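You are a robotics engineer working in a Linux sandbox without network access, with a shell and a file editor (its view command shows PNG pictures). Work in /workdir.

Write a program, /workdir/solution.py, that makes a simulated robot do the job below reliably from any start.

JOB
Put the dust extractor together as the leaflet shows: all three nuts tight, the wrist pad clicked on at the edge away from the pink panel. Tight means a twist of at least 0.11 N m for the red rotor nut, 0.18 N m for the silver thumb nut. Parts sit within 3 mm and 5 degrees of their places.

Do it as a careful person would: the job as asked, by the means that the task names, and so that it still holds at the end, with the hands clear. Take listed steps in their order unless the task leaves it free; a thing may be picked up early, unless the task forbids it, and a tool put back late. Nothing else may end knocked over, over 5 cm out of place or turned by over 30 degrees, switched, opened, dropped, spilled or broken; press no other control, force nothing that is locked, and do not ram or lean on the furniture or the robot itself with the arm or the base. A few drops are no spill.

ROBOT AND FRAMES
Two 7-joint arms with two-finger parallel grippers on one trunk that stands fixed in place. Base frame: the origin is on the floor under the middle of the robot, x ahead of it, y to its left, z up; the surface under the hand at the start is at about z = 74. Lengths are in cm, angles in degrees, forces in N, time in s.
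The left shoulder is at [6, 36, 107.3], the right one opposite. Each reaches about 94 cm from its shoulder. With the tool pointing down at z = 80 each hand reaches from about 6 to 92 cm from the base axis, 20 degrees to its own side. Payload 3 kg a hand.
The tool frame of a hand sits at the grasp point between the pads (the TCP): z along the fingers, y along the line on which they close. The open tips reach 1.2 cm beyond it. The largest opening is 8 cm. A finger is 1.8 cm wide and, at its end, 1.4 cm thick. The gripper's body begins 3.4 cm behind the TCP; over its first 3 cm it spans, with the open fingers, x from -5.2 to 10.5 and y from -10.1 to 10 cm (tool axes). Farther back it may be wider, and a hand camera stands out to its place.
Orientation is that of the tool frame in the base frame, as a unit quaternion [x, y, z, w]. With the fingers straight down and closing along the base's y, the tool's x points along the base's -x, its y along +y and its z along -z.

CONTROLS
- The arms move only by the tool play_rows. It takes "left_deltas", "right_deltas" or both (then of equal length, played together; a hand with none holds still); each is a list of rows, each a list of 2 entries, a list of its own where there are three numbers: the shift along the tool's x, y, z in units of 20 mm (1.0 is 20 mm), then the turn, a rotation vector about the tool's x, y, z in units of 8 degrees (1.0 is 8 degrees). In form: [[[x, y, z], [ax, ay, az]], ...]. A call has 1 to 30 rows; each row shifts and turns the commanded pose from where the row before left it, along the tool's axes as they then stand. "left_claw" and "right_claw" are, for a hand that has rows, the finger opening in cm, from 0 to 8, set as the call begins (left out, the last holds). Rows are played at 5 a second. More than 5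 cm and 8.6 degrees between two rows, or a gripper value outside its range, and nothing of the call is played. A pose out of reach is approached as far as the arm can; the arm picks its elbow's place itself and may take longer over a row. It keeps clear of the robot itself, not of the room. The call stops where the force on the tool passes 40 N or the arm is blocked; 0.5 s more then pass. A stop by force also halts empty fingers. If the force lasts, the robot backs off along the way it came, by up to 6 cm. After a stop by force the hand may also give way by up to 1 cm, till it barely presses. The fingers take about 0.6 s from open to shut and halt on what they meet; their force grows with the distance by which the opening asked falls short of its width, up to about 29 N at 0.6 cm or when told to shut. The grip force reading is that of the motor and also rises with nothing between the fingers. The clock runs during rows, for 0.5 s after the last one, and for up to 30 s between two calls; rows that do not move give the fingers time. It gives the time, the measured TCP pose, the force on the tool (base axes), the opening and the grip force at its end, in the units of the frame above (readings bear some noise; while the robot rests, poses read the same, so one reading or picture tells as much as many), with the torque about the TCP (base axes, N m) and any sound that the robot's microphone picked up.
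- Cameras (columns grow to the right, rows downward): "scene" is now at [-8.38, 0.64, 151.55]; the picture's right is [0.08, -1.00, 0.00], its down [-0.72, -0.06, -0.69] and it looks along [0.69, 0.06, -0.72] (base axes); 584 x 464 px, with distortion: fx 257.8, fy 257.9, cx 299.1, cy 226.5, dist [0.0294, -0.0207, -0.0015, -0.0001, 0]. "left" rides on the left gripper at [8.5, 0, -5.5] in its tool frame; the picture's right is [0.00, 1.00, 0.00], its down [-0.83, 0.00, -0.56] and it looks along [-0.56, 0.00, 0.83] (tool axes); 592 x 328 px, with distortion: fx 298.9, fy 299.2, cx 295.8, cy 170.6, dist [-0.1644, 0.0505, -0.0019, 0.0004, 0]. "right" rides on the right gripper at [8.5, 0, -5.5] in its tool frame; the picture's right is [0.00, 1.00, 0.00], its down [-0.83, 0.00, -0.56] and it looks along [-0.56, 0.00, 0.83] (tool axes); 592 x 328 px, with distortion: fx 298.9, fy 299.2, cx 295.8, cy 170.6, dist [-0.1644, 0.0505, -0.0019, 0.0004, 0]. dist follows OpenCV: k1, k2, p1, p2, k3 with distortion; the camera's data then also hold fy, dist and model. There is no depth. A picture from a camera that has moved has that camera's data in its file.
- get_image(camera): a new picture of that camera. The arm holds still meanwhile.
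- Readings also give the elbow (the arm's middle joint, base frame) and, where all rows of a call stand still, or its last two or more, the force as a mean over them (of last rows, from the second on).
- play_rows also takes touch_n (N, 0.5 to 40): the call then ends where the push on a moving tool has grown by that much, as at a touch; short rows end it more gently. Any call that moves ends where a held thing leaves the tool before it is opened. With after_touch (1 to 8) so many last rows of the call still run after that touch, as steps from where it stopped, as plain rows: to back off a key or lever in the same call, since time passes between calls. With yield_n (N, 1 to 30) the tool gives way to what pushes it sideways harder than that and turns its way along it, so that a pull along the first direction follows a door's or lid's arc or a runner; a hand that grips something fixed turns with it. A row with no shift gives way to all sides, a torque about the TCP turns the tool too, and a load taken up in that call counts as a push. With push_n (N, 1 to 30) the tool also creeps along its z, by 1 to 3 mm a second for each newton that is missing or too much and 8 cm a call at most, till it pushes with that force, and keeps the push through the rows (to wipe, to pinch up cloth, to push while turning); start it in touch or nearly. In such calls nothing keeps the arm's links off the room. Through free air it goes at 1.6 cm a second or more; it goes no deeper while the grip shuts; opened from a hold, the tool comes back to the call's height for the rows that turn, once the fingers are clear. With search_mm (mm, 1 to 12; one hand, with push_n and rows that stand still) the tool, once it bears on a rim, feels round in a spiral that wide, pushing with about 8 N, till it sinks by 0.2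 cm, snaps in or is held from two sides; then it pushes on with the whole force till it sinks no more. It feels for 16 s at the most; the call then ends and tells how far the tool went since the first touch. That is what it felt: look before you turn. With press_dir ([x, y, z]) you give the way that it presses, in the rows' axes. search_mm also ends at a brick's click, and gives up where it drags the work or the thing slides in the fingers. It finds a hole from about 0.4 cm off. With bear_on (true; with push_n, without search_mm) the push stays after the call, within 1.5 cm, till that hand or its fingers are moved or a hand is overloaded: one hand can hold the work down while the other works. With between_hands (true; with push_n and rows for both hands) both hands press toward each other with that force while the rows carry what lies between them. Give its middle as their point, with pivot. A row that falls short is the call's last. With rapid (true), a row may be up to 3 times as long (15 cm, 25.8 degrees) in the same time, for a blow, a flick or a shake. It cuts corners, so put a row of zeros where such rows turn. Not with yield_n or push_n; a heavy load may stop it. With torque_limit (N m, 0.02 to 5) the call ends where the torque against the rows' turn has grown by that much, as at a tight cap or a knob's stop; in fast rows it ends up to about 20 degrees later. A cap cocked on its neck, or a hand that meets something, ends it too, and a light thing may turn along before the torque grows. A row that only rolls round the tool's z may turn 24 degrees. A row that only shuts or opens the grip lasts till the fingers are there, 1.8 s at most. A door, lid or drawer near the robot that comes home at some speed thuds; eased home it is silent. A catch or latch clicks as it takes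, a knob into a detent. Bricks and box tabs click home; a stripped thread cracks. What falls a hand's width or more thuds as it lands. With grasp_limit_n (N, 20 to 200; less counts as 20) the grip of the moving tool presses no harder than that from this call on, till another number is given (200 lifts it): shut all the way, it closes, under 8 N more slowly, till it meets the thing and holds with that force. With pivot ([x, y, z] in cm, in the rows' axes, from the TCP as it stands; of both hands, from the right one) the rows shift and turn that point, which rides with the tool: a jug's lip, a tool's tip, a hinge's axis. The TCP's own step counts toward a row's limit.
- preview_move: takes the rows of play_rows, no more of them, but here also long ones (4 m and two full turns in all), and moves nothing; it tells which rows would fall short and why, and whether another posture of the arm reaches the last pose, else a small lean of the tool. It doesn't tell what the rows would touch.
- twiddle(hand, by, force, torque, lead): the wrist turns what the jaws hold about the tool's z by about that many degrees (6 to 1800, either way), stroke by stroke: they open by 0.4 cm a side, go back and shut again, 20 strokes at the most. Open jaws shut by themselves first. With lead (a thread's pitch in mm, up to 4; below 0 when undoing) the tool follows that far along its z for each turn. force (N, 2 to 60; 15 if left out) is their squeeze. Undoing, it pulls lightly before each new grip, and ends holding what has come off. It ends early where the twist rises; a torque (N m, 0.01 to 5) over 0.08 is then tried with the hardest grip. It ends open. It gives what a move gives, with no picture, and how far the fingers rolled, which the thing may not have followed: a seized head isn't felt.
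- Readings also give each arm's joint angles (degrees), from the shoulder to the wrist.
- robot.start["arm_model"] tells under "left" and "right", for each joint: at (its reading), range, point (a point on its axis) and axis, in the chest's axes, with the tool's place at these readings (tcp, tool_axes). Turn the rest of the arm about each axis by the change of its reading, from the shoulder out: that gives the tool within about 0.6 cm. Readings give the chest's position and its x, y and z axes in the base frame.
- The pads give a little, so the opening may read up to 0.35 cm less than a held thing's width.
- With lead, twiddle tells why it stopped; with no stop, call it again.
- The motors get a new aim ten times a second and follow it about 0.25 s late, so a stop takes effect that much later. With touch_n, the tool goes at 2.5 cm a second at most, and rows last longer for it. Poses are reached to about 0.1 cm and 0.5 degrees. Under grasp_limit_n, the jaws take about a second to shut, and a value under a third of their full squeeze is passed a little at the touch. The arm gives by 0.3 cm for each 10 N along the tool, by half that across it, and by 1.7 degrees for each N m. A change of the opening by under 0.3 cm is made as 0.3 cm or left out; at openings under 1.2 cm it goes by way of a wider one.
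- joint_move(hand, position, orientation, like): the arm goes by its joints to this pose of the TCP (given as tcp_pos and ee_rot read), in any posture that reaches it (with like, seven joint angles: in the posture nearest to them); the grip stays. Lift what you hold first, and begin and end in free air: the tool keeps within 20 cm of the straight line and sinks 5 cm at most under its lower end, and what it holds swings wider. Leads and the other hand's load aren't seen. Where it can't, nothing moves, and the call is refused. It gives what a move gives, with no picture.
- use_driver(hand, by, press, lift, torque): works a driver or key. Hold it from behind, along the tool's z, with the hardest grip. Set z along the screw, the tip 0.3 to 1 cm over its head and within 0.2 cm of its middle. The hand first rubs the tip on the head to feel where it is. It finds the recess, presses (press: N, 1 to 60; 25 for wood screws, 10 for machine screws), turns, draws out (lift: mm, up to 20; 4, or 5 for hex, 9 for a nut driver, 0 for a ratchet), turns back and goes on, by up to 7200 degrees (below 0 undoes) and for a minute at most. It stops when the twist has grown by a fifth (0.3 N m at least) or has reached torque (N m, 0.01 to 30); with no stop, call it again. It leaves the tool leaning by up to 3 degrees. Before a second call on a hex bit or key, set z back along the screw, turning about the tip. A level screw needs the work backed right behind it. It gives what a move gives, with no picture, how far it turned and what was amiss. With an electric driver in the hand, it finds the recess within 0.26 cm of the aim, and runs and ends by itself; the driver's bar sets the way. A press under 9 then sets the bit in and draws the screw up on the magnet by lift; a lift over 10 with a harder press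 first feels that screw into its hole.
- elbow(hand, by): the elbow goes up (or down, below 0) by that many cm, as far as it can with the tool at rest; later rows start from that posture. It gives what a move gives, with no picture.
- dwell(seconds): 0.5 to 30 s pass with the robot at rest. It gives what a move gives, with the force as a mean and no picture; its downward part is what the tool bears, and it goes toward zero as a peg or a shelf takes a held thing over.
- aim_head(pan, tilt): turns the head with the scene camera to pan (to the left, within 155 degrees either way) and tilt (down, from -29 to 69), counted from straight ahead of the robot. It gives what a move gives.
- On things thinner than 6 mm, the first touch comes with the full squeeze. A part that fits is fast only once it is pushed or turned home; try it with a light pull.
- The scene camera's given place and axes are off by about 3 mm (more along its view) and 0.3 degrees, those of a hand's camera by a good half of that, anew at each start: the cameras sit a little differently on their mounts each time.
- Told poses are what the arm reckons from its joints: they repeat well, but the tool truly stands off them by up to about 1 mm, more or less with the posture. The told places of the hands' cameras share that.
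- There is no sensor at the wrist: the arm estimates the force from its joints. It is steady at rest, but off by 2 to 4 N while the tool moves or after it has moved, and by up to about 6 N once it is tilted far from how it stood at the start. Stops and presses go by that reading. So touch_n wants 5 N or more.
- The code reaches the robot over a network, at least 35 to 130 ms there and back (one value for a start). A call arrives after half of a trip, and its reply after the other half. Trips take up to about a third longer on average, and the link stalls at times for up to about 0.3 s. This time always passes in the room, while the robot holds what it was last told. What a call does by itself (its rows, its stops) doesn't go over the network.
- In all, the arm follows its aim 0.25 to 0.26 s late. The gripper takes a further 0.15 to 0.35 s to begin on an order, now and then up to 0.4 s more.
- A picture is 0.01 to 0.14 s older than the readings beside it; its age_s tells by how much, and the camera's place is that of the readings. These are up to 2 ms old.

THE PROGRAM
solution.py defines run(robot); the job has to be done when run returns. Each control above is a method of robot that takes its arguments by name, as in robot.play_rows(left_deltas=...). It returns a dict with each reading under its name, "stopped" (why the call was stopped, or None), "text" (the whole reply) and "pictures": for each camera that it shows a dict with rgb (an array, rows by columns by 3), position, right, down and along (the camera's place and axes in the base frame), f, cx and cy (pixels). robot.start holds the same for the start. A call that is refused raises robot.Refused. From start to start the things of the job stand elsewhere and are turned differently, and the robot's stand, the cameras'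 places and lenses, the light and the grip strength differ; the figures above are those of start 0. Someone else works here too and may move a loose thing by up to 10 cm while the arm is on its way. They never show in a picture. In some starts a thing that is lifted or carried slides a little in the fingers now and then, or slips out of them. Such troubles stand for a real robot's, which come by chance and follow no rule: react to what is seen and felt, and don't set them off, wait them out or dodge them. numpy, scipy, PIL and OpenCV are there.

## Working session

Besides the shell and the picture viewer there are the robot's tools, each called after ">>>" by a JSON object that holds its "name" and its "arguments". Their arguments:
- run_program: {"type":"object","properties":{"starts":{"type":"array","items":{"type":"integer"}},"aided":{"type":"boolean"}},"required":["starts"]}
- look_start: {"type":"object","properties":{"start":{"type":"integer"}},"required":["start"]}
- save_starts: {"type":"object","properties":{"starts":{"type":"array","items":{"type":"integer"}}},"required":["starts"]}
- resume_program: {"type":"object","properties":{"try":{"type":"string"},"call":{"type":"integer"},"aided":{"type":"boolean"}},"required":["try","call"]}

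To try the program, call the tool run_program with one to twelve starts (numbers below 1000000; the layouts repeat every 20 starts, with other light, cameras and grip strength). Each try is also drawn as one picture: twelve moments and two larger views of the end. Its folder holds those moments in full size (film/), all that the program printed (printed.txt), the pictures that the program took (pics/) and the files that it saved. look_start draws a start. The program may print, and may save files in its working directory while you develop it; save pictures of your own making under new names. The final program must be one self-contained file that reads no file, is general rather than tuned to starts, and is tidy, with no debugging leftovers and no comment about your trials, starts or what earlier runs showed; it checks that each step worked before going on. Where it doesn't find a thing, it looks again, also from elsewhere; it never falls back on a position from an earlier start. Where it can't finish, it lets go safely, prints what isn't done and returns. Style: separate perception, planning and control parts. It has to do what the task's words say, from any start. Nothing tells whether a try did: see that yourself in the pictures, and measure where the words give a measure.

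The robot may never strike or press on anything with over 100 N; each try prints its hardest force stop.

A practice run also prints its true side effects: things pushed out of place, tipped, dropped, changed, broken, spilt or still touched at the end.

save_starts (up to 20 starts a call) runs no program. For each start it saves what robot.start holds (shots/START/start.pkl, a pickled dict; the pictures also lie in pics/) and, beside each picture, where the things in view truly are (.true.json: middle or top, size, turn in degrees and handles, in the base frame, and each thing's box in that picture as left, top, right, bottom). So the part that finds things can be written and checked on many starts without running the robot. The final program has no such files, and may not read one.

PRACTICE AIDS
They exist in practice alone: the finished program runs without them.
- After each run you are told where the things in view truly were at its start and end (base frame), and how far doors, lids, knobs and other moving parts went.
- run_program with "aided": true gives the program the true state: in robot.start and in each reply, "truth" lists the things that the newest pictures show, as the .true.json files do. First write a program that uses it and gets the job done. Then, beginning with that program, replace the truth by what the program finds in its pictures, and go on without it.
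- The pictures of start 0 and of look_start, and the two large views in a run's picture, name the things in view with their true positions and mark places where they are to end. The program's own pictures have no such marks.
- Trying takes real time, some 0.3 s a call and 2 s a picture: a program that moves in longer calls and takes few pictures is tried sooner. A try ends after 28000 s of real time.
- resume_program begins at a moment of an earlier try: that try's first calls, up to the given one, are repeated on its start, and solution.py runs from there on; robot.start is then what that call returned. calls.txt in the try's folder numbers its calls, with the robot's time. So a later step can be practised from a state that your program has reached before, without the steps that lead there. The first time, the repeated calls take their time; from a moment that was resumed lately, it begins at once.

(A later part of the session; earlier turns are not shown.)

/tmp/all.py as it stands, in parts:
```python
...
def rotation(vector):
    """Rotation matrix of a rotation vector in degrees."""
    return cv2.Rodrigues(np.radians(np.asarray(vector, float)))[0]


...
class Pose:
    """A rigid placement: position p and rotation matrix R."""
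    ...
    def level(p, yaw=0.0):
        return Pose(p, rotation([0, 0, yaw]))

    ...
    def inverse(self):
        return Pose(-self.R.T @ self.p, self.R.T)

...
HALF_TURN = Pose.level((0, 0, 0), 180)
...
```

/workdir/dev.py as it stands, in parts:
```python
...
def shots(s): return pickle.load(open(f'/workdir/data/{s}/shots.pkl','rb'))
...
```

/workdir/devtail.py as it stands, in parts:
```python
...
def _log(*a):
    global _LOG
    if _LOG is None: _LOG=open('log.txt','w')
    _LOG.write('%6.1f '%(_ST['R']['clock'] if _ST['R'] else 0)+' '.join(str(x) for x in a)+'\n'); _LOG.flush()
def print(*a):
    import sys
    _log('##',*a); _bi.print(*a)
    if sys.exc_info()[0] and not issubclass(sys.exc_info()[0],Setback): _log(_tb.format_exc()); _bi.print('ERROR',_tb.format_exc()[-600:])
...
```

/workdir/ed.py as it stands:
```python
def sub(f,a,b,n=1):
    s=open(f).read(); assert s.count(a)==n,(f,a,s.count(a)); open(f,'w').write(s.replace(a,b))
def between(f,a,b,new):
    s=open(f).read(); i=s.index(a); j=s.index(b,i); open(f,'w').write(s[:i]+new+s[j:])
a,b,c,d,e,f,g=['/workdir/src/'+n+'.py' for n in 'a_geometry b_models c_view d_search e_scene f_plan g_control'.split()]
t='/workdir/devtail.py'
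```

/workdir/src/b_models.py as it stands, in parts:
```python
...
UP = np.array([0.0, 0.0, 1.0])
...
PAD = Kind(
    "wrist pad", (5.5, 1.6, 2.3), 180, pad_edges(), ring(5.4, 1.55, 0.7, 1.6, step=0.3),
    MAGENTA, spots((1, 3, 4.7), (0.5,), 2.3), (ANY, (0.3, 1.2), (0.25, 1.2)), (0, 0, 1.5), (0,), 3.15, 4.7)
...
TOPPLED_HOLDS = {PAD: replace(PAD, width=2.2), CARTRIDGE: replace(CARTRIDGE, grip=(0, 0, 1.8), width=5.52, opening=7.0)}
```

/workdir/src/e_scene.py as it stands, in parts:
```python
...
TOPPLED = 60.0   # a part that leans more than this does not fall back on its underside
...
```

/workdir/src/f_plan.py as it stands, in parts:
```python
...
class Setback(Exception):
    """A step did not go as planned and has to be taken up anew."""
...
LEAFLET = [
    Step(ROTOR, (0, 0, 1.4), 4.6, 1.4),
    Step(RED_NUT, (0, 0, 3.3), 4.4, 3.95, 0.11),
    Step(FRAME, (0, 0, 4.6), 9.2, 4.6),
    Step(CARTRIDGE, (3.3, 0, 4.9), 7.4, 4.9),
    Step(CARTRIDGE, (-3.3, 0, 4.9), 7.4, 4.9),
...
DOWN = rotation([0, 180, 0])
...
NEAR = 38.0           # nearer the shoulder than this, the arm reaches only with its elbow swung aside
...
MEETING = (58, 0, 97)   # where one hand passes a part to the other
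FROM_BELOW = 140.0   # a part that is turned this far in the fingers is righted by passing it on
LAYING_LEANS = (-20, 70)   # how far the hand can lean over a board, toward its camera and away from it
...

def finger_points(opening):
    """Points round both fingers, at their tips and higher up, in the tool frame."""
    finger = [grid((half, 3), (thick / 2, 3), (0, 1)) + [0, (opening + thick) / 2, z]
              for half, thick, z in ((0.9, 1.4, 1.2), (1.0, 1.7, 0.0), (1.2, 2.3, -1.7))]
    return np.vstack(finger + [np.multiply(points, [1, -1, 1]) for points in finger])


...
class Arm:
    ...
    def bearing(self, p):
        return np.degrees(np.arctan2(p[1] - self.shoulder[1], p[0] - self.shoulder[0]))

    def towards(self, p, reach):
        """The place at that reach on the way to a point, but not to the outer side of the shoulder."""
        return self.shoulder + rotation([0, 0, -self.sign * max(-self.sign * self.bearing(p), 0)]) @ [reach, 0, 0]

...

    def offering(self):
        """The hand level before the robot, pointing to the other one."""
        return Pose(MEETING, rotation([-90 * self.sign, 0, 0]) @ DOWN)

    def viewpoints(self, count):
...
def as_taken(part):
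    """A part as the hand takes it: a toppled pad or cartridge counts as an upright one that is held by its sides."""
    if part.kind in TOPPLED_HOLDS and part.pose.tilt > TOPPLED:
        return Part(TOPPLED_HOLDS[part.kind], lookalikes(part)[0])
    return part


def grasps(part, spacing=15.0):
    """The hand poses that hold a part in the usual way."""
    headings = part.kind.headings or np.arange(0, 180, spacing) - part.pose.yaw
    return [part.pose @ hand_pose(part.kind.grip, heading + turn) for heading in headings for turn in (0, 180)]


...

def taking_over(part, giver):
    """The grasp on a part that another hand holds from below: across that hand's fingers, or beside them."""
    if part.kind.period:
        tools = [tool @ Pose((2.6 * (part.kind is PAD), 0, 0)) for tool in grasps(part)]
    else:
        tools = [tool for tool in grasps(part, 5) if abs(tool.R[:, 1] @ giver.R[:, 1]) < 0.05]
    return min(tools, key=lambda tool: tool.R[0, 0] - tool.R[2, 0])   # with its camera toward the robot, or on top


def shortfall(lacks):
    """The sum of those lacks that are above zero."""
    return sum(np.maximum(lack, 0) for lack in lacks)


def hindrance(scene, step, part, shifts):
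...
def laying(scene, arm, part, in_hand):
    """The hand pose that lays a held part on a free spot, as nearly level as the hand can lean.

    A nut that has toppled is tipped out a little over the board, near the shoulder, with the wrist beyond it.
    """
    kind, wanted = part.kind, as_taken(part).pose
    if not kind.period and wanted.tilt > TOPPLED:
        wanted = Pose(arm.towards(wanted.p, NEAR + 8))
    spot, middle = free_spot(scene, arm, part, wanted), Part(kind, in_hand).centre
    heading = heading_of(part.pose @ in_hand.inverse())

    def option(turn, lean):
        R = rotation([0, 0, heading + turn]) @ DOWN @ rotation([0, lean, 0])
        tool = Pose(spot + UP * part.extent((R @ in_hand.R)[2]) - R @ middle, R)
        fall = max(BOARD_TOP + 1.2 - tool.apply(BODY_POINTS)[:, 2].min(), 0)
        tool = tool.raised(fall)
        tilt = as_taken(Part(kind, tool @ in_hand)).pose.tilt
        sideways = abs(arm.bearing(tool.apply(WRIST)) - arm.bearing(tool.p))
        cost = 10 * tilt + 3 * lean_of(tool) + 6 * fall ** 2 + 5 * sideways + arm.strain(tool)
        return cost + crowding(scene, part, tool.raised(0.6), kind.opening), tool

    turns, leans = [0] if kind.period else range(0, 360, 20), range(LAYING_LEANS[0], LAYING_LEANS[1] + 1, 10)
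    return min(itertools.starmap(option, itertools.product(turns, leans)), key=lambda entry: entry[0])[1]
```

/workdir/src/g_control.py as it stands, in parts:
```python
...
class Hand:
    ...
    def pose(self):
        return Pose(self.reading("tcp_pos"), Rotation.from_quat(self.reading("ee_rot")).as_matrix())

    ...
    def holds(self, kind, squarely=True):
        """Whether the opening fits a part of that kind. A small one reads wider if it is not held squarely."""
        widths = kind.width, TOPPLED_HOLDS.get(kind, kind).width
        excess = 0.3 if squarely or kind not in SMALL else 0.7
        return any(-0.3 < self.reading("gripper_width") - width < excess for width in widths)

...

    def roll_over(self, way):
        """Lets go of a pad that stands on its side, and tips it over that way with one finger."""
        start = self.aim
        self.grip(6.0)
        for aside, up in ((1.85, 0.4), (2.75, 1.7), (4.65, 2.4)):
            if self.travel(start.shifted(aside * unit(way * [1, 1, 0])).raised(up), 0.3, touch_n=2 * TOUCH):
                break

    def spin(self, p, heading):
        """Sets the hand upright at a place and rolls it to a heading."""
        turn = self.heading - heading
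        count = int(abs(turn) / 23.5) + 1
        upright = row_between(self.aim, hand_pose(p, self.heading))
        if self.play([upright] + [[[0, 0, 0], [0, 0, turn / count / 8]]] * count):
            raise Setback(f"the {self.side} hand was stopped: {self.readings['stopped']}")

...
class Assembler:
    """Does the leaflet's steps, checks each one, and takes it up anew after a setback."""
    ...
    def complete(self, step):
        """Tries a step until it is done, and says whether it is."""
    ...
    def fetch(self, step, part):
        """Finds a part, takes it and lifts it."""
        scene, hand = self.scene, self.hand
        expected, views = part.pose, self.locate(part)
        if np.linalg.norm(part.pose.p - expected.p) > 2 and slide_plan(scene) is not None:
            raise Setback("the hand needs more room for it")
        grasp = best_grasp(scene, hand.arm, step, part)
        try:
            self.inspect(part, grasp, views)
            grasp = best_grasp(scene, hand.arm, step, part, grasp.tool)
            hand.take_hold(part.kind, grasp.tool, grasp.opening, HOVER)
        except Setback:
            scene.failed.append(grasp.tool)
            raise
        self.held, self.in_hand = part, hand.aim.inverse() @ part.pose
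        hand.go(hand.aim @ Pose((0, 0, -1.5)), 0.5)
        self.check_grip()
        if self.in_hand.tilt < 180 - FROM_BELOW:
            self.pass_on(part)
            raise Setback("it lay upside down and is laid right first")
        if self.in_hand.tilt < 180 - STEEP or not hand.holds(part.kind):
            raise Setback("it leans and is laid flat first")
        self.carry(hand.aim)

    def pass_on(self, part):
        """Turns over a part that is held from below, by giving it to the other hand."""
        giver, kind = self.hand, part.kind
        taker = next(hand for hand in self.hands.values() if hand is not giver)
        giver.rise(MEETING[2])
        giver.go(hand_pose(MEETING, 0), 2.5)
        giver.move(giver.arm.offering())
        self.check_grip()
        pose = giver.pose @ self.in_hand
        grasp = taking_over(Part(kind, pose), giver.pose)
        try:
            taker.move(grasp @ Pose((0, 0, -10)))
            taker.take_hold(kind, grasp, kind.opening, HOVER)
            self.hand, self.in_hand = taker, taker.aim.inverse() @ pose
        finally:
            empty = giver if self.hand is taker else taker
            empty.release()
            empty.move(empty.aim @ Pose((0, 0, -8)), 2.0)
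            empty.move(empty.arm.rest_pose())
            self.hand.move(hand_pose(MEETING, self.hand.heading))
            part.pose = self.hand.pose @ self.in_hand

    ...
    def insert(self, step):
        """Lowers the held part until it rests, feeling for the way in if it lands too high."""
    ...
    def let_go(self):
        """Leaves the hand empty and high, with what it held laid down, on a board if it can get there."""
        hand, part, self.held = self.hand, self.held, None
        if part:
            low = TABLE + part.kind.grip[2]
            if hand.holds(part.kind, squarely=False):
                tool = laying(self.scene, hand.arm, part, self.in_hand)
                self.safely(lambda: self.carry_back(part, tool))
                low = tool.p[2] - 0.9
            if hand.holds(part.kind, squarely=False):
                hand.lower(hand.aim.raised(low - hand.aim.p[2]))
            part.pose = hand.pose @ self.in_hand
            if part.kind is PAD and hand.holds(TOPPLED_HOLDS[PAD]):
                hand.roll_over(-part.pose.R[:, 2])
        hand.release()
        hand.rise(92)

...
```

```bash
cd /workdir && grep -v "^ *[0-9.]* *c[0-9]\|shot\|off aim" runs/041_start125/log.txt | sed -n '/complete wrist pad/,$p' | cut -c1-220 | head -70
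```

```text
 181.4 > complete wrist pad call 93
 181.4 > make_room wrist pad call 93
 181.4    slide_plan None 
 187.7    find wrist pad 0.79(56.57 -33.77 74.87 y-0.3 t0.5) 
 187.7   located (56.59 -33.77 74.81 y-0.3 t0.0) T[56.6 -33.8 74.8 y0 t0]
 187.7    best_grasp (56.59 -33.77 74.81 y-0.3 t0.0) T[56.6 -33.8 74.8 y0 t0] heading -0 lean 0 open 4.7 drawback 0 crowd 0 strain 3 
 191.7    best_grasp (56.61 -33.77 74.81 y-0.3 t0.0) T[56.6 -33.8 74.8 y0 t0] heading -0 lean 0 open 4.7 drawback 0 crowd 0 strain 3 
 209.2 DROP wrist pad dist 7.0
 209.2 ## wrist pad: it slipped out of the fingers
 209.2 > let_go call 108
 214.3    track_level grille (69.41 -0.31 81.39 y-94.5 t0.0) 0.67 moved 0.03 T[69.5 -0.4 81.4 y-94 t0] 
 214.3    judge wrist pad sup 0.11 col 0.01 [-0.16  0.1  -0.29] tilt 0.1
 214.3   seated False T[65.6 -11.1 74.0 y178 t15] T[69.5 -0.3 74.0 y-94 t0]
 214.3 > make_room wrist pad call 112
 214.3    slide_plan None 
 223.9    find wrist pad 0.80(65.52 -11.38 74.50 y-2.0 t17.1) 3.8s
 236.6    find wrist pad 0.72(65.57 -11.45 74.48 y178.0 t16.9) 3.1s
 236.6   located (65.55 -11.16 74.80 y177.6 t0.0) T[65.6 -11.1 74.0 y178 t15]
 236.6    slide_plan [-14.   3.   0.] 
 236.6 ## wrist pad: the hand needs more room for it
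 236.6 > let_go call 127
 241.3 > make_room wrist pad call 128
 241.3    slide_plan [-14.   3.   0.] 
 244.8    track_level grille (69.38 -0.34 81.38 y-94.6 t0.0) 0.62 moved 0.02 T[69.5 -0.4 81.4 y-94 t0] 
 264.1    track_level grille (55.74 2.71 81.36 y-87.3 t0.0) 0.70 moved 0.29 T[55.8 2.7 81.4 y-87 t0] 
 269.7    find wrist pad 0.77(65.59 -11.30 74.37 y-2.3 t10.4) 
 269.7   located (65.71 -11.07 74.01 y-2.3 t0.0) T[65.6 -11.1 74.0 y178 t16]
 269.7    best_grasp (65.71 -11.07 74.01 y-2.3 t0.0) T[65.6 -11.1 74.0 y178 t16] heading -2 lean 0 open 4.7 drawback 88 crowd 879 strain 25 
 274.9    best_grasp (65.72 -11.06 74.01 y-1.4 t0.0) T[65.6 -11.1 74.0 y178 t16] heading -1 lean 0 open 4.7 drawback 88 crowd 887 strain 24 
 285.0 ## wrist pad: it leans and is laid flat first
 285.0 > let_go call 150
 285.0    laying [ 70.7 -16.1  76.9] lean 0 part (70.72 -16.06 74.81 y-1.4 t0.2) crowd 0 strain 19 
 296.8 > make_room wrist pad call 156
 296.8    slide_plan None 
 301.6    find wrist pad 0.79(70.54 -16.11 74.90 y-1.5 t2.2) 
 301.6   located (70.57 -16.14 74.81 y-1.4 t0.0) T[70.6 -16.2 74.8 y179 t0]
 301.6    best_grasp (70.57 -16.14 74.81 y-1.4 t0.0) T[70.6 -16.2 74.8 y179 t0] heading -1 lean 0 open 4.7 drawback 0 crowd 0 strain 19 
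 306.0    best_grasp (70.57 -16.14 74.81 y-1.5 t0.0) T[70.6 -16.2 74.8 y179 t0] heading -2 lean 0 open 4.7 drawback 0 crowd 0 strain 19 
 323.6 DROP wrist pad dist 2.8
 323.6 ## wrist pad: it slipped out of the fingers
 323.6 > let_go call 171
 328.7    track_level grille (55.75 2.74 81.38 y-87.3 t0.0) 0.73 moved 0.03 T[55.8 2.7 81.4 y-87 t0] 
 328.7    judge wrist pad sup 0.10 col 0.01 [-0.17  0.   -0.27] tilt 0.1
 328.7   seated False T[84.5 -0.1 74.0 y-101 t0] T[55.9 2.6 74.0 y-87 t0]
 328.7 > make_room wrist pad call 175
 328.7    slide_plan None 
 340.3    find wrist pad 0.45(50.95 -6.06 79.60 y-71.3 t117.2) 0.37(63.00 -6.30 79.25 y-32.0 t133.5) 0.34(68.24 -8.41 76.18 y8.7 t133.0) 3.8s
 340.3    find wrist pad 0.45(52.79 -6.96 78.55 y-161.0 t62.8) 0.40(73.93 0.27 81.34 y16.0 t33.2) 0.37(62.49 -7.89 77.67 y-3.4 t46.5) 7.9s
 357.3    find wrist pad 0.39(54.03 -5.08 78.34 y-177.2 t115.0) 0.38(54.61 -5.43 83.57 y4.6 t162.7) 3.2s
 357.3    find wrist pad 0.39(54.14 -7.16 77.36 y-177.1 t65.0) 0.38(54.57 -4.75 81.37 y3.0 t17.3) 6.5s
 377.4    find wrist pad  3.0s
 377.4    find wrist pad 0.31(77.36 0.07 82.29 y160.2 t63.3) 6.4s
 396.7    find wrist pad 0.33(62.26 -8.98 76.54 y177.8 t127.3) 3.4s
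 396.7    find wrist pad 0.33(62.22 -10.81 75.15 y179.7 t52.7) 6.6s
 396.7 ## wrist pad: it is not where it was
 396.7 > let_go call 207
 396.7 > survey call 207
 430.4    track_level grille (55.76 2.66 81.34 y-87.4 t0.0) 0.78 moved 0.08 T[55.8 2.7 81.4 y-87 t0] 
 430.4    find cartridge 0.82(56.56 -25.40 74.81 y89.9 t0.1) 0.79(55.74 -16.01 74.85 y73.1 t0.4) 2.7s
 430.4    find cartridge 0.79(55.74 -16.01 74.85 y73.1 t0.4) 2.7s
 430.4    find wrist pad 0.65(85.48 1.59 75.23 y80.4 t55.1) 23.6s
 430.4    find rotor 0.76(56.75 21.06 74.76 y4.7 t0.2) 1.1s
 430.4    find silver nut 0.82(57.90 37.28 74.87 y-0.2 t2.0) 0.78(62.32 40.43 74.94 y0.3 t9.1) 5.3s
 430.4    find silver nut 0.78(62.32 40.43 74.94 y0.3 t9.1) 5.0s
 430.4    find red nut 0.81(49.19 37.53 74.86 y-0.0 t1.3) 1.0s
 430.4   housing (55.76 2.66 73.94 y-87.4 t0.0) T[55.9 2.6 74.0 y-87 t0]
 430.4   loose cartridge (56.57 -25.40 74.81 y89.9 t0.0)
 430.4   loose cartridge (55.74 -16.00 74.85 y73.1 t0.0)
 430.4   loose wrist pad (84.55 1.73 74.74 y80.4 t0.0)
 430.4   loose rotor (56.75 21.06 74.76 y4.7 t0.0)
```

View /workdir/runs/041_start125/film.png

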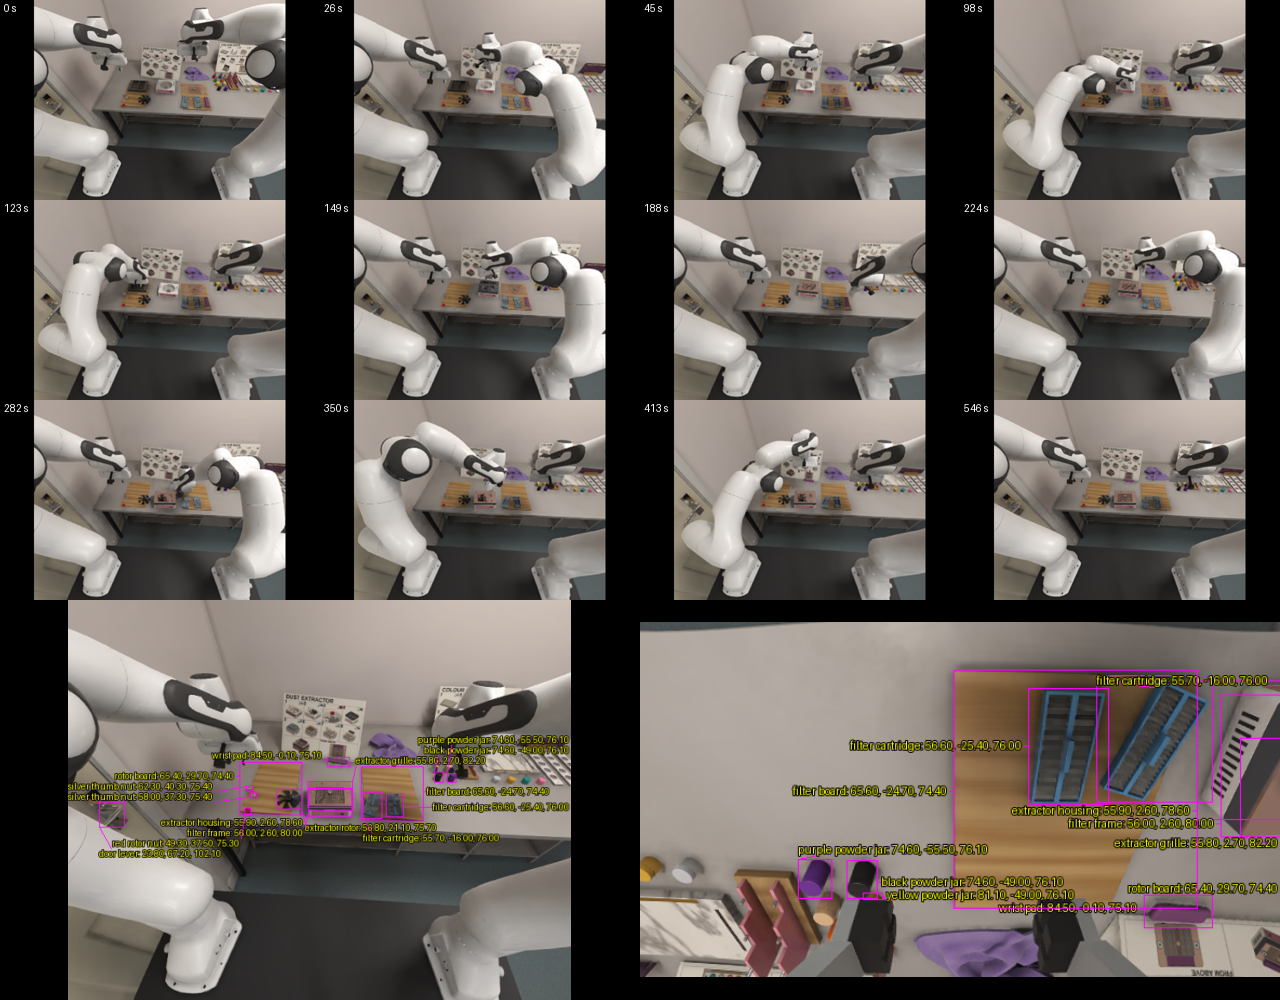

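```bash
cd /workdir && grep -n "let_go call\|located" runs/040_start125/log.txt | tail -18; python3 - <<'EOF'
import pickle,numpy as np
S=pickle.load(open('runs/040_start125/shots.pkl','rb'))
for s in ('left','right'):
    m=[x['mount'] for x in S if x['cam']==s and x['mount'] is not None][-1]
    from scipy.spatial.transform import Rotation as R
    print(s,np.round(m[0],3).tolist(),np.round(R.from_matrix(m[1]).as_rotvec(degrees=True),3).tolist())
EOF
grep -n "" runs/040_start125/calls.txt | sed -n '215,235p' | cut -c1-150; cat x4.py
```

```text
226: 263.7   located (70.96 -10.47 79.53 y-94.7 t61.2) T[71.0 -11.5 74.7 y86 t61]
229: 263.7 > let_go call 145
266: 313.6   located (70.81 -6.82 75.62 y101.4 t89.3) T[72.0 -6.6 74.0 y102 t90]
269: 313.6 > let_go call 170
303: 359.4   located (70.48 -5.19 75.63 y-78.9 t89.4) T[72.0 -6.6 74.0 y102 t90]
314: 381.9 > let_go call 201
340: 418.9   located (66.73 -20.36 76.36 y-179.1 t88.7) T[66.8 -21.5 74.8 y1 t90]
352: 436.1 > let_go call 228
379: 470.9   located (67.86 -24.36 77.03 y-4.2 t89.7) T[68.0 -25.5 74.8 y3 t90]
390: 488.1 > let_go call 256
417: 523.1   located (67.45 -24.60 77.07 y173.2 t89.6) T[67.5 -25.8 74.8 y1 t90]
428: 539.9 > let_go call 284
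457: 576.7   located (67.24 -24.98 77.07 y171.2 t89.3) T[67.2 -26.2 74.8 y-1 t90]
468: 593.9 > let_go call 314
497: 630.9   located (67.39 -24.60 77.04 y-10.0 t88.9) T[67.4 -25.8 74.8 y-2 t90]
508: 647.8 > let_go call 344
536: 682.8   located (67.42 -24.88 77.04 y-10.8 t88.7) T[67.4 -26.0 74.8 y-3 t90]
547: 699.8 > let_go call 372
left [0.107, -0.012, -0.112] [-0.116, 0.145, 0.069]
right [-0.101, -0.158, -0.083] [0.093, -0.019, -0.0]
215:215 411.6 s get_image
216:216 414.1 s play_rows
217:217 414.2 s get_image
218:218 416.3 s play_rows
219:219 416.4 s get_image
220:220 418.9 s play_rows
221:221 419.0 s get_image
222:222 425.3 s play_rows
223:223 426.9 s play_rows
224:224 427.1 s get_image
225:225 428.3 s play_rows
226:226 432.9 s play_rows
227:227 434.7 s play_rows
228:228 436.1 s play_rows
229:229 438.6 s play_rows
230:230 440.4 s play_rows
231:231 441.4 s play_rows
232:232 444.6 s play_rows
233:233 445.9 s play_rows
234:234 448.1 s play_rows
235:235 451.6 s play_rows
# dev harness: turn a part over on purpose, then practise righting it
def run(robot):
    global taking_over, laying
    import os
    start=int(re.findall(r'start(\d+)',os.getcwd())[-1])
    A=Assembler(robot); A.survey(); sc=A.scene
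    real_take,real_lay=taking_over,laying
    try:
      for index,mode in PLANS[start%len(PLANS)]:
        step=LEAFLET[index]; part=sc.parts(step.kind)[0]; kind=step.kind
        try:
            A.use(sc.arm_for(part.pose.p).side)
            try: A.fetch(step,part)
            except Setback: A.let_go(); A.fetch(step,part)
            def flipped(p,giver):
                if kind.period:
                    F=Pose((0,0,1.26 if kind is CARTRIDGE else 2.3),rotation([180,0,0]))
                    return real_take(Part(TOPPLED_HOLDS[kind] if kind is CARTRIDGE else kind,p.pose@F),giver)
                return real_take(Part(kind,p.pose@Pose((0,0,kind.size[2]),rotation([180,0,0]))),giver)
            hand=A.hand; origin=part.pose
            if mode=='flip':
                taking_over=flipped; op=kind.opening; kind.opening=7.0 if kind is CARTRIDGE else op
                try: A.pass_on(part)
                finally: taking_over=real_take; kind.opening=op
                hand=A.hand; ih=A.in_hand; spot=free_spot(sc,hand.arm,part,Pose.level((54,hand.arm.sign*22,75),part.pose.yaw))
                tool=hand_pose(spot+UP*(4.0 if kind is CARTRIDGE else 2.5),hand.heading)
            else:
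                spot=hand.arm.shoulder*[1,1,0]+[47,0,74.8]
                tool=Pose(spot+UP*(7.6 if kind is PAD else 5.5),rotation([0,62 if kind is PAD else 85,0])@rotation([0,0,90*(kind is PAD)])@DOWN)
            hand.rise(92); hand.go(tool.raised(92-tool.p[2])); hand.go(tool.raised(2)); hand.lower(tool.raised(-1.5*(mode=='flip')))
            part.pose=hand.pose@A.in_hand; A.held=None; A.let_go(); _log('DROP',kind.name,mode,_ps(part.pose))
        except Setback as s: print('harness',s); A.safely(A.let_go); continue
        for k in range(5):
            try:
                if A.lost: A.survey(); part=sc.parts(kind)[0]
                A.make_room(part); A.fetch(step,part); print('RIGHTED',kind.name,k); A.let_go(); break
            except Setback as s: print(kind.name,s); A.lost=isinstance(s,Lost); A.safely(A.let_go)
    except Exception: _log(_tb.format_exc()); raise
    finally: _pk.dump(_SHOTS,open('shots.pkl','wb'))
PLANS=[[(8,'side'),(8,'side')]]
```

```bash
cd /workdir && sed -n 200,212p runs/040_start125/calls.txt; cat > x6.py <<'EOF'
# dev harness: resume with frame and grille on, and only the pad to go
def run(robot):
    A=Assembler(robot)
    A.hands['left'].mount=Pose([0.107, -0.012, -0.112],rotation([-0.116, 0.145, 0.069]))
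    A.hands['right'].mount=Pose([-0.101, -0.158, -0.083],rotation([0.093, -0.019, -0.0]))
    A.scene.done+= [LEAFLET[2],LEAFLET[5]]
    try:
        A.complete(LEAFLET[8])
    except Exception: _log(_tb.format_exc()); raise
    finally: _pk.dump(_SHOTS,open('shots.pkl','wb'))
EOF
./mk x6.py; sed -n 312,330p runs/040_start125/log.txt | cut -c1-200
```

```text
200 380.4 s play_rows
201 381.9 s play_rows
202 384.7 s play_rows
203 389.0 s play_rows
204 390.4 s play_rows
205 393.6 s play_rows
206 394.7 s play_rows
207 396.9 s play_rows
208 400.4 s play_rows
209 400.5 s get_image
210 403.2 s play_rows
211 403.3 s get_image
212 406.0 s play_rows
 381.9       c201 r 4  p [71.62, -4.99, 77.47] h101.3 F [-0.5, -0.3, -1.9] Mz -0.02 w 2.24 39.1 j7 -65.8 ey -27.41 
 381.9 ## wrist pad: it leans and is laid flat first
 381.9 > let_go call 201
 381.9    laying [ 68.5 -20.   79.9] lean 40 part (68.50 -19.33 78.87 y-178.6 t49.2) crowd 0 strain 13 1.0s
 384.7       c202 r 6  p [71.63, -5.04, 87.3] h101.3 F [-0.3, 0.2, -1.8] Mz -0.13 w 2.24 38.4 j7 -66.9 ey -28.4 
 389.0       c203 r 18  p [68.55, -19.95, 87.25] h1.7 F [0.5, 1.5, -0.6] Mz -0.18 w 2.24 38.7 j7 37.5 ey -21.71 
 390.4       c204 r 4  p [68.54, -20.01, 81.82] h1.1 F [-1.6, 0.6, 0.4] Mz -0.05 w 2.24 39.1 j7 39.7 ey -20.99 
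 393.6       c205 r 13 {'touch_n': 6.0} p [68.55, -19.99, 79.01] h1.2 F [0.4, 0.5, -0.5] Mz -0.23 w 2.24 38.7 j7 40.8 ey -20.58 
 394.7       c206 r 1 {'claw': 3.74} p [68.55, -20.0, 79.02] h1.2 F [0.2, 0.5, -0.3] Mz -0.21 w 3.75 0.1 j7 40.8 ey -20.58 
 396.9       c207 r 8  p [68.52, -20.0, 92.07] h1.2 F [0.6, -0.3, -3.0] Mz -0.19 w 3.75 0.0 j7 35.4 ey -22.59 
 396.9 > make_room wrist pad call 207
 396.9    slide_plan None 
 400.4       c208 r 13 {'claw': 7.0} p [67.01, -17.91, 91.42] h-53.5 F [-0.5, -1.0, -0.3] Mz -0.03 w 7.06 0.1 j7 65.0 ey -27.5 
 400.4    shot 66 locate wrist pad
 403.2       c210 r 10 {'claw': 7.0} p [65.9, -20.81, 91.35] h14.1 F [-1.8, -0.3, -1.0] Mz -0.11 w 7.06 0.0 j7 -1.0 ey -30.7 
 403.2    shot 67 locate wrist pad
 406.0       c212 r 10 {'claw': 7.0} p [68.29, -22.91, 91.37] h81.8 F [-0.4, -1.2, -0.4] Mz -0.17 w 7.06 0.1 j7 -66.9 ey -33.2 
 406.0    shot 68 locate wrist pad
 406.0    find wrist pad 0.78(66.74 -20.35 76.38 y0.9 t88.6) 3.9s
```

>>> {"name": "resume_program", "arguments": {"try": "runs/040_start125", "call": 207, "aided": true}}

```text
start 125: the program ran to its end; ended at 1100 s after 345 calls; force stops 0; side effects: none; picture: runs/042_start125/film.png
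truly, at the start (base frame, cm): extractor housing middle [74.4, 2.6, 78.6], turned -93.0 degrees; extractor rotor middle [56.8, 21.1, 75.7], turned -150.0 degrees; filter frame middle [73.4, 29.6, 76.2], turned -90.0 degrees; filter cartridge middle [56.0, -15.4, 76.0], turned -100.0 degrees; filter cartridge middle [56.6, -25.6, 76.0], turned -90.0 degrees; extractor grille middle [73.6, -25.0, 75.6], turned -90.0 degrees; red rotor nut middle [49.3, 37.5, 75.3], turned -143.0 degrees; silver thumb nut middle [58.0, 37.3, 75.4], turned -90.0 degrees; silver thumb nut middle [62.3, 40.3, 75.4], turned -126.0 degrees; wrist pad middle [56.6, -33.8, 75.9], turned 0.0 degrees; rotor board middle [65.4, 29.7, 74.4], turned -90.0 degrees; filter board middle [65.6, -25.0, 74.4], turned -90.0 degrees; door lever middle [23.8, 67.2, 102.1], turned to -0.0 degrees (shut 0.0, open 40.0)
truly, at the end (base frame, cm): extractor housing middle [59.2, 5.7, 78.6], turned -90.0 degrees; extractor rotor middle [56.8, 21.1, 75.7], turned -150.0 degrees; filter frame middle [59.3, 5.6, 80.0], turned -90.0 degrees; filter cartridge middle [56.0, -15.4, 76.0], turned -100.0 degrees; filter cartridge middle [56.6, -25.6, 76.0], turned -90.0 degrees; extractor grille middle [59.2, 5.7, 82.2], turned -90.0 degrees; red rotor nut middle [49.3, 37.5, 75.3], turned -143.0 degrees; silver thumb nut middle [58.0, 37.3, 75.4], turned -90.0 degrees; silver thumb nut middle [62.3, 40.3, 75.4], turned -126.0 degrees; wrist pad middle [71.1, -13.9, 76.4], turned 0.0 degrees; filter board middle [65.6, -25.0, 74.4], turned -90.0 degrees; rotor board middle [65.4, 29.7, 74.4], turned -90.0 degrees; dust extractor leaflet middle [97.8, 8.9, 87.3], turned -99.0 degrees; purple towel middle [100.1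, -28.6, 76.1], its own corners [[107.0, -26.5, 74.3], [102.4, -18.2, 74.3], [91.8, -18.9, 76.6], [90.4, -43.5, 75.3]], 32% lying open; black powder jar middle [74.6, -49.0, 76.1], turned -90.0 degrees; yellow powder jar middle [81.1, -49.0, 76.1], turned -90.0 degrees
truly, parts that move: door lever turns from 0 (shut) to 40 (open) degrees: -0 at the start, -0 to -0 on the way, -0 at the end
wrist pad: it leans and is laid flat first
wrist pad: it leans and is laid flat first
wrist pad: it leans and is laid flat first
wrist pad: it leans and is laid flat first
wrist pad: it leans and is laid flat first
wrist pad: it leans and is laid flat first
wrist pad: it leans and is laid flat first
wrist pad: it leans and is laid flat first
wrist pad: it leans and is laid flat first
wrist pad: it leans and is laid flat first
```

```bash
cd /workdir && grep -n "located\|laying" runs/042_start125/log.txt | cut -c1-160; W=200 ./L2 042_start125 "laying" 6 14 1
```

```text
58: 472.4   located (66.73 -20.36 76.36 y1.0 t88.7) T[66.8 -21.5 74.8 y1 t90]
70: 489.6    laying [ 69.7 -19.5  76.8] lean 0 part (69.72 -18.36 76.40 y1.0 t88.1) crowd 0 strain 13 
99: 531.1   located (69.70 -16.03 76.37 y-179.3 t89.4) T[69.8 -17.2 74.8 y1 t90]
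112: 550.2    laying [ 70.7 -17.2  76.8] lean 0 part (70.70 -16.04 76.40 y-179.3 t88.6) crowd 0 strain 16 
142: 592.0   located (70.70 -13.73 76.37 y0.6 t89.1) T[70.8 -14.9 74.8 y1 t90]
155: 611.4    laying [ 70.7 -16.9  76.8] lean 0 part (70.71 -15.73 76.40 y0.5 t88.5) crowd 0 strain 16 
206: 697.9   located (70.65 -13.37 76.39 y0.6 t89.2) T[70.7 -14.5 74.8 y1 t90]
219: 716.8    laying [ 70.7 -16.5  76.8] lean 0 part (70.64 -15.37 76.40 y0.6 t88.8) crowd 0 strain 16 
248: 758.2   located (70.67 -13.11 76.36 y0.3 t89.3) T[70.7 -14.3 74.8 y1 t90]
261: 777.5    laying [ 70.7 -16.3  76.8] lean 0 part (70.67 -15.11 76.40 y0.3 t88.8) crowd 0 strain 17 
291: 818.9   located (70.68 -12.82 76.36 y-0.1 t89.1) T[70.7 -14.0 74.8 y0 t90]
304: 840.2    laying [ 70.7 -16.   76.8] lean 0 part (70.69 -14.82 76.40 y-0.2 t88.7) crowd 0 strain 17 
333: 881.3   located (70.70 -12.72 76.33 y-0.2 t89.1) T[70.8 -13.9 74.8 y0 t90]
346: 899.8    laying [ 70.7 -16.9  76.8] lean 0 part (70.71 -15.72 76.40 y-0.3 t88.6) crowd 0 strain 17 
376: 944.7   located (70.86 -13.42 76.34 y179.6 t89.1) T[70.9 -14.6 74.8 y0 t90]
389: 963.5    laying [ 70.8 -16.6  76.8] lean 0 part (70.85 -15.42 76.40 y179.6 t88.6) crowd 0 strain 17 
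418:1004.5   located (70.89 -13.09 76.33 y-0.6 t89.1) T[70.9 -14.3 74.8 y0 t90]
431:1022.8    laying [ 70.9 -16.2  76.8] lean 0 part (70.88 -15.10 76.40 y-0.6 t88.7) crowd 0 strain 18 
460:1063.4   located (70.94 -12.87 76.36 y-0.3 t89.0) T[71.0 -14.0 74.8 y0 t90]
473:1082.5    laying [ 70.9 -16.   76.8] lean 0 part (70.94 -14.87 76.40 y-0.4 t88.5) crowd 0 strain 17 
481.6 c37 r 2 {'claw': 4.7} p [66.76, -21.49, 82.29] h0.8 F [-0.2, -0.1, -1.2] w 4.7 0.1 j7 5.5 ey -27.32 
486.2 c38 r 20 {'touch_n': 6.0} p [66.79, -21.46, 76.73] h0.8 F [-1.9, -1.7, 0.1] w 4.7 0.1 j7 4.7 ey -26.71 
487.9 c39 r 1 {'claw': 0} p [66.79, -21.46, 76.73] h0.8 F [-1.8, -1.7, 0.0] w 2.24 39.3 j7 4.7 ey -26.71 
489.6 c40 r 5 p [66.77, -21.48, 78.25] h0.8 F [0.5, -0.7, -1.6] w 2.24 39.3 j7 4.1 ey -26.49 
489.6 ## wrist pad: it leans and is laid flat first
489.6 > let_go call 40
489.6 laying [ 69.7 -19.5 76.8] lean 0 part (69.72 -18.36 76.40 y1.0 t88.1) crowd 0 strain 13 
491.6 c41 r 6 p [66.74, -21.48, 87.26] h0.8 F [-1.2, -2.8, -2.0] w 2.24 39.0 j7 6.3 ey -27.9 
492.8 c42 r 3 p [69.73, -19.49, 87.3] h0.8 F [-0.5, -1.4, -0.4] w 2.24 38.6 j7 7.5 ey -27.01 
494.7 c43 r 6 p [69.79, -19.5, 78.79] h0.8 F [-0.5, -0.8, -0.2] w 2.24 38.8 j7 6.4 ey -26.12 
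497.4 c44 r 13 {'touch_n': 6.0} p [69.79, -19.43, 76.75] h0.8 F [-0.4, -1.3, 1.1] w 2.24 39.2 j7 6.3 ey -25.9 ['stopped in row 10 : the force on the tool changed by as much as was asked']
498.8 c45 r 1 {'claw': 6.0} p [69.79, -19.43, 76.75] h0.8 F [-0.6, -1.3, 1.1] w 6.05 0.0 j7 6.3 ey -25.9 
501.0 c46 r 8 {'touch_n': 12.0} p [69.71, -17.67, 77.16] h0.9 F [-0.6, -3.6, 1.4] w 6.05 0.0 j7 8.0 ey -25.21 
503.1 c47 r 7 {'touch_n': 12.0} p [69.71, -16.79, 78.49] h0.8 F [-1.2, -2.4, -0.9] w 6.05 0.0 j7 9.0 ey -25.12 
505.3 c48 r 8 {'touch_n': 12.0} p [69.68, -14.87, 79.19] h0.8 F [0.3, -4.4, -0.9] w 6.05 0.0 j7 10.9 ey -24.49 
507.5 c49 r 8 p [69.67, -14.86, 92.04] h0.8 F [0.6, -0.2, -2.6] w 6.05 0.0 j7 12.8 ey -26.4 
507.5 > make_room wrist pad call 49
511.6 c50 r 8 {'claw': 7.0} p [68.2, -17.2, 90.68] h-52.9 F [1.3, 0.2, -0.4] w 7.06 0.1 j7 61.0 ey -25.31 
514.4 c52 r 10 {'claw': 7.0} p [67.22, -20.14, 90.56] h14.7 F [1.7, 0.5, -0.2] w 7.06 0.0 j7 -4.3 ey -28.6 
517.2 c54 r 10 {'claw': 7.0} p [69.5, -22.19, 90.62] h82.1 F [-1.4, 0.8, -1.3] w 7.06 0.0 j7 -69.6 ey -31.48 
517.2 find wrist pad 0.77(69.72 -16.05 76.36 y0.7 t89.2) 4.0s
```

```bash
cd /workdir && cat > /tmp/e3.py <<'EOF'
import sys; sys.path.insert(0,'/workdir')
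from ed import *
sub(g,'''            if part.kind is PAD and hand.holds(TOPPLED_HOLDS[PAD]):
                hand.roll_over(-part.pose.R[:, 2])
''','')
between(g,'    def roll_over(','    def spin(','')
sub(f,'''    def offering(self):
        """The hand level before the robot, pointing to the other one."""
        return Pose(MEETING, rotation([-90 * self.sign, 0, 0]) @ DOWN)
''','''    def offering(self, in_hand):
        """The hand before the robot, turned so that the other one can come level at the part's top or end."""
        return Pose(MEETING, rotation(np.multiply((0, 0, -90) if is_sideways(in_hand) else (-90, 0, 0), self.sign)) @ DOWN)
''')
sub(f,'''def finger_points(''','''def is_sideways(in_hand):
    """Whether a part in the hand is held by its top and its underside."""
    return abs(in_hand.R[1, 2]) > 0.7


def finger_points(''')
between(f,'def taking_over(','def shortfall(','''def taking_over(part, giver):
    """The grasp on a part that another hand holds out: at its end, or from the top beside or across that hand."""
    if is_sideways(giver.inverse() @ part.pose):
        ends = [Pose(UP * part.size[2] / 2, rotation([0, way, 0])) @ Pose((0, 0, -4.4)) for way in (90, -90)]
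        end = max((part.pose @ end for end in ends), key=lambda tool: tool.R[:, 2] @ giver.R[:, 0])
        tools = [end, end @ HALF_TURN]
    elif part.kind.period:
        tools = [tool @ Pose((2.6 * (part.kind is PAD), 0, 0)) for tool in grasps(part)]
    else:
        tools = [tool for tool in grasps(part, 5) if abs(tool.R[:, 1] @ giver.R[:, 1]) < 0.05]
    return min(tools, key=lambda tool: tool.R[0, 0] - tool.R[2, 0])   # with its camera toward the robot, or on top


''')
sub(f,'''    A nut that has toppled is tipped out a little over the board, near the shoulder, with the wrist beyond it.
    """
    kind, wanted = part.kind, as_taken(part).pose
    if not kind.period and wanted.tilt > TOPPLED:
        wanted = Pose(arm.towards(wanted.p, NEAR + 8))
''','''    A part that hangs steeply is tipped out a little over the board, near the shoulder, with the wrist beyond it.
    """
    kind, wanted = part.kind, as_taken(part).pose
    steep = wanted.tilt > TOPPLED
    if steep:
        wanted = Pose.level(arm.towards(wanted.p, NEAR + 8), arm.bearing(wanted.p))
''')
sub(f,'''    turns, leans = [0] if kind.period else range(0, 360, 20), range(LAYING_LEANS[0], LAYING_LEANS[1] + 1, 10)
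''','''    turns = range(0, 360, 20) if steep or not kind.period else [0]
    leans = range(LAYING_LEANS[0], LAYING_LEANS[1] + 1, 10)
''')
sub(g,'''        if self.in_hand.tilt < 180 - FROM_BELOW:
            self.pass_on(part)
            raise Setback("it lay upside down and is laid right first")''','''        if self.in_hand.tilt < 180 - FROM_BELOW or is_sideways(self.in_hand):
            self.pass_on(part)
            raise Setback("it had toppled and is laid right first")''')
sub(g,'''"""Turns over a part that is held from below, by giving it to the other hand."""''','''"""Turns a part that is held from below or sideways, by giving it to the other hand."""''')
sub(g,'giver.arm.offering()','giver.arm.offering(self.in_hand)')
EOF
python3 /tmp/e3.py && ./mk x6.py
```

```text
(no output)
```

>>> {"name": "resume_program", "arguments": {"try": "runs/040_start125", "call": 207, "aided": true}}

```text
start 125: the program ran to its end; ended at 661 s after 115 calls; force stops 0; side effects: none; picture: runs/043_start125/film.png
truly, at the start (base frame, cm): extractor housing middle [74.4, 2.6, 78.6], turned -93.0 degrees; extractor rotor middle [56.8, 21.1, 75.7], turned -150.0 degrees; filter frame middle [73.4, 29.6, 76.2], turned -90.0 degrees; filter cartridge middle [56.0, -15.4, 76.0], turned -100.0 degrees; filter cartridge middle [56.6, -25.6, 76.0], turned -90.0 degrees; extractor grille middle [73.6, -25.0, 75.6], turned -90.0 degrees; red rotor nut middle [49.3, 37.5, 75.3], turned -143.0 degrees; silver thumb nut middle [58.0, 37.3, 75.4], turned -90.0 degrees; silver thumb nut middle [62.3, 40.3, 75.4], turned -126.0 degrees; wrist pad middle [56.6, -33.8, 75.9], turned 0.0 degrees; rotor board middle [65.4, 29.7, 74.4], turned -90.0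 degrees; filter board middle [65.6, -25.0, 74.4], turned -90.0 degrees; door lever middle [23.8, 67.2, 102.1], turned to -0.0 degrees (shut 0.0, open 40.0)
truly, at the end (base frame, cm): extractor housing middle [59.2, 5.7, 78.6], turned -90.0 degrees; extractor rotor middle [56.8, 21.1, 75.7], turned -150.0 degrees; filter frame middle [59.3, 5.6, 80.0], turned -90.0 degrees; filter cartridge middle [56.0, -15.4, 76.0], turned -100.0 degrees; filter cartridge middle [56.6, -25.6, 76.0], turned -90.0 degrees; extractor grille middle [59.2, 5.7, 82.2], turned -90.0 degrees; red rotor nut middle [49.3, 37.5, 75.3], turned -143.0 degrees; silver thumb nut middle [58.0, 37.3, 75.4], turned -90.0 degrees; silver thumb nut middle [62.3, 40.3, 75.4], turned -126.0 degrees; wrist pad middle [64.4, 5.7, 82.9], turned 90.0 degrees; rotor board middle [65.4, 29.7, 74.4], turned -90.0 degrees; filter board middle [65.6, -25.0, 74.4], turned -90.0 degrees; dust extractor leaflet middle [97.8, 8.9, 87.3], turned -99.0 degrees; door lever middle [23.8, 67.2, 102.1], turned to -0.0 degrees (shut 0.0, open 40.0)
truly, parts that move: door lever turns from 0 (shut) to 40 (open) degrees: -0 at the start, -0 to -0 on the way, -0 at the end
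wrist pad: it had toppled and is laid right first
wrist pad: it had toppled and is laid right first
```

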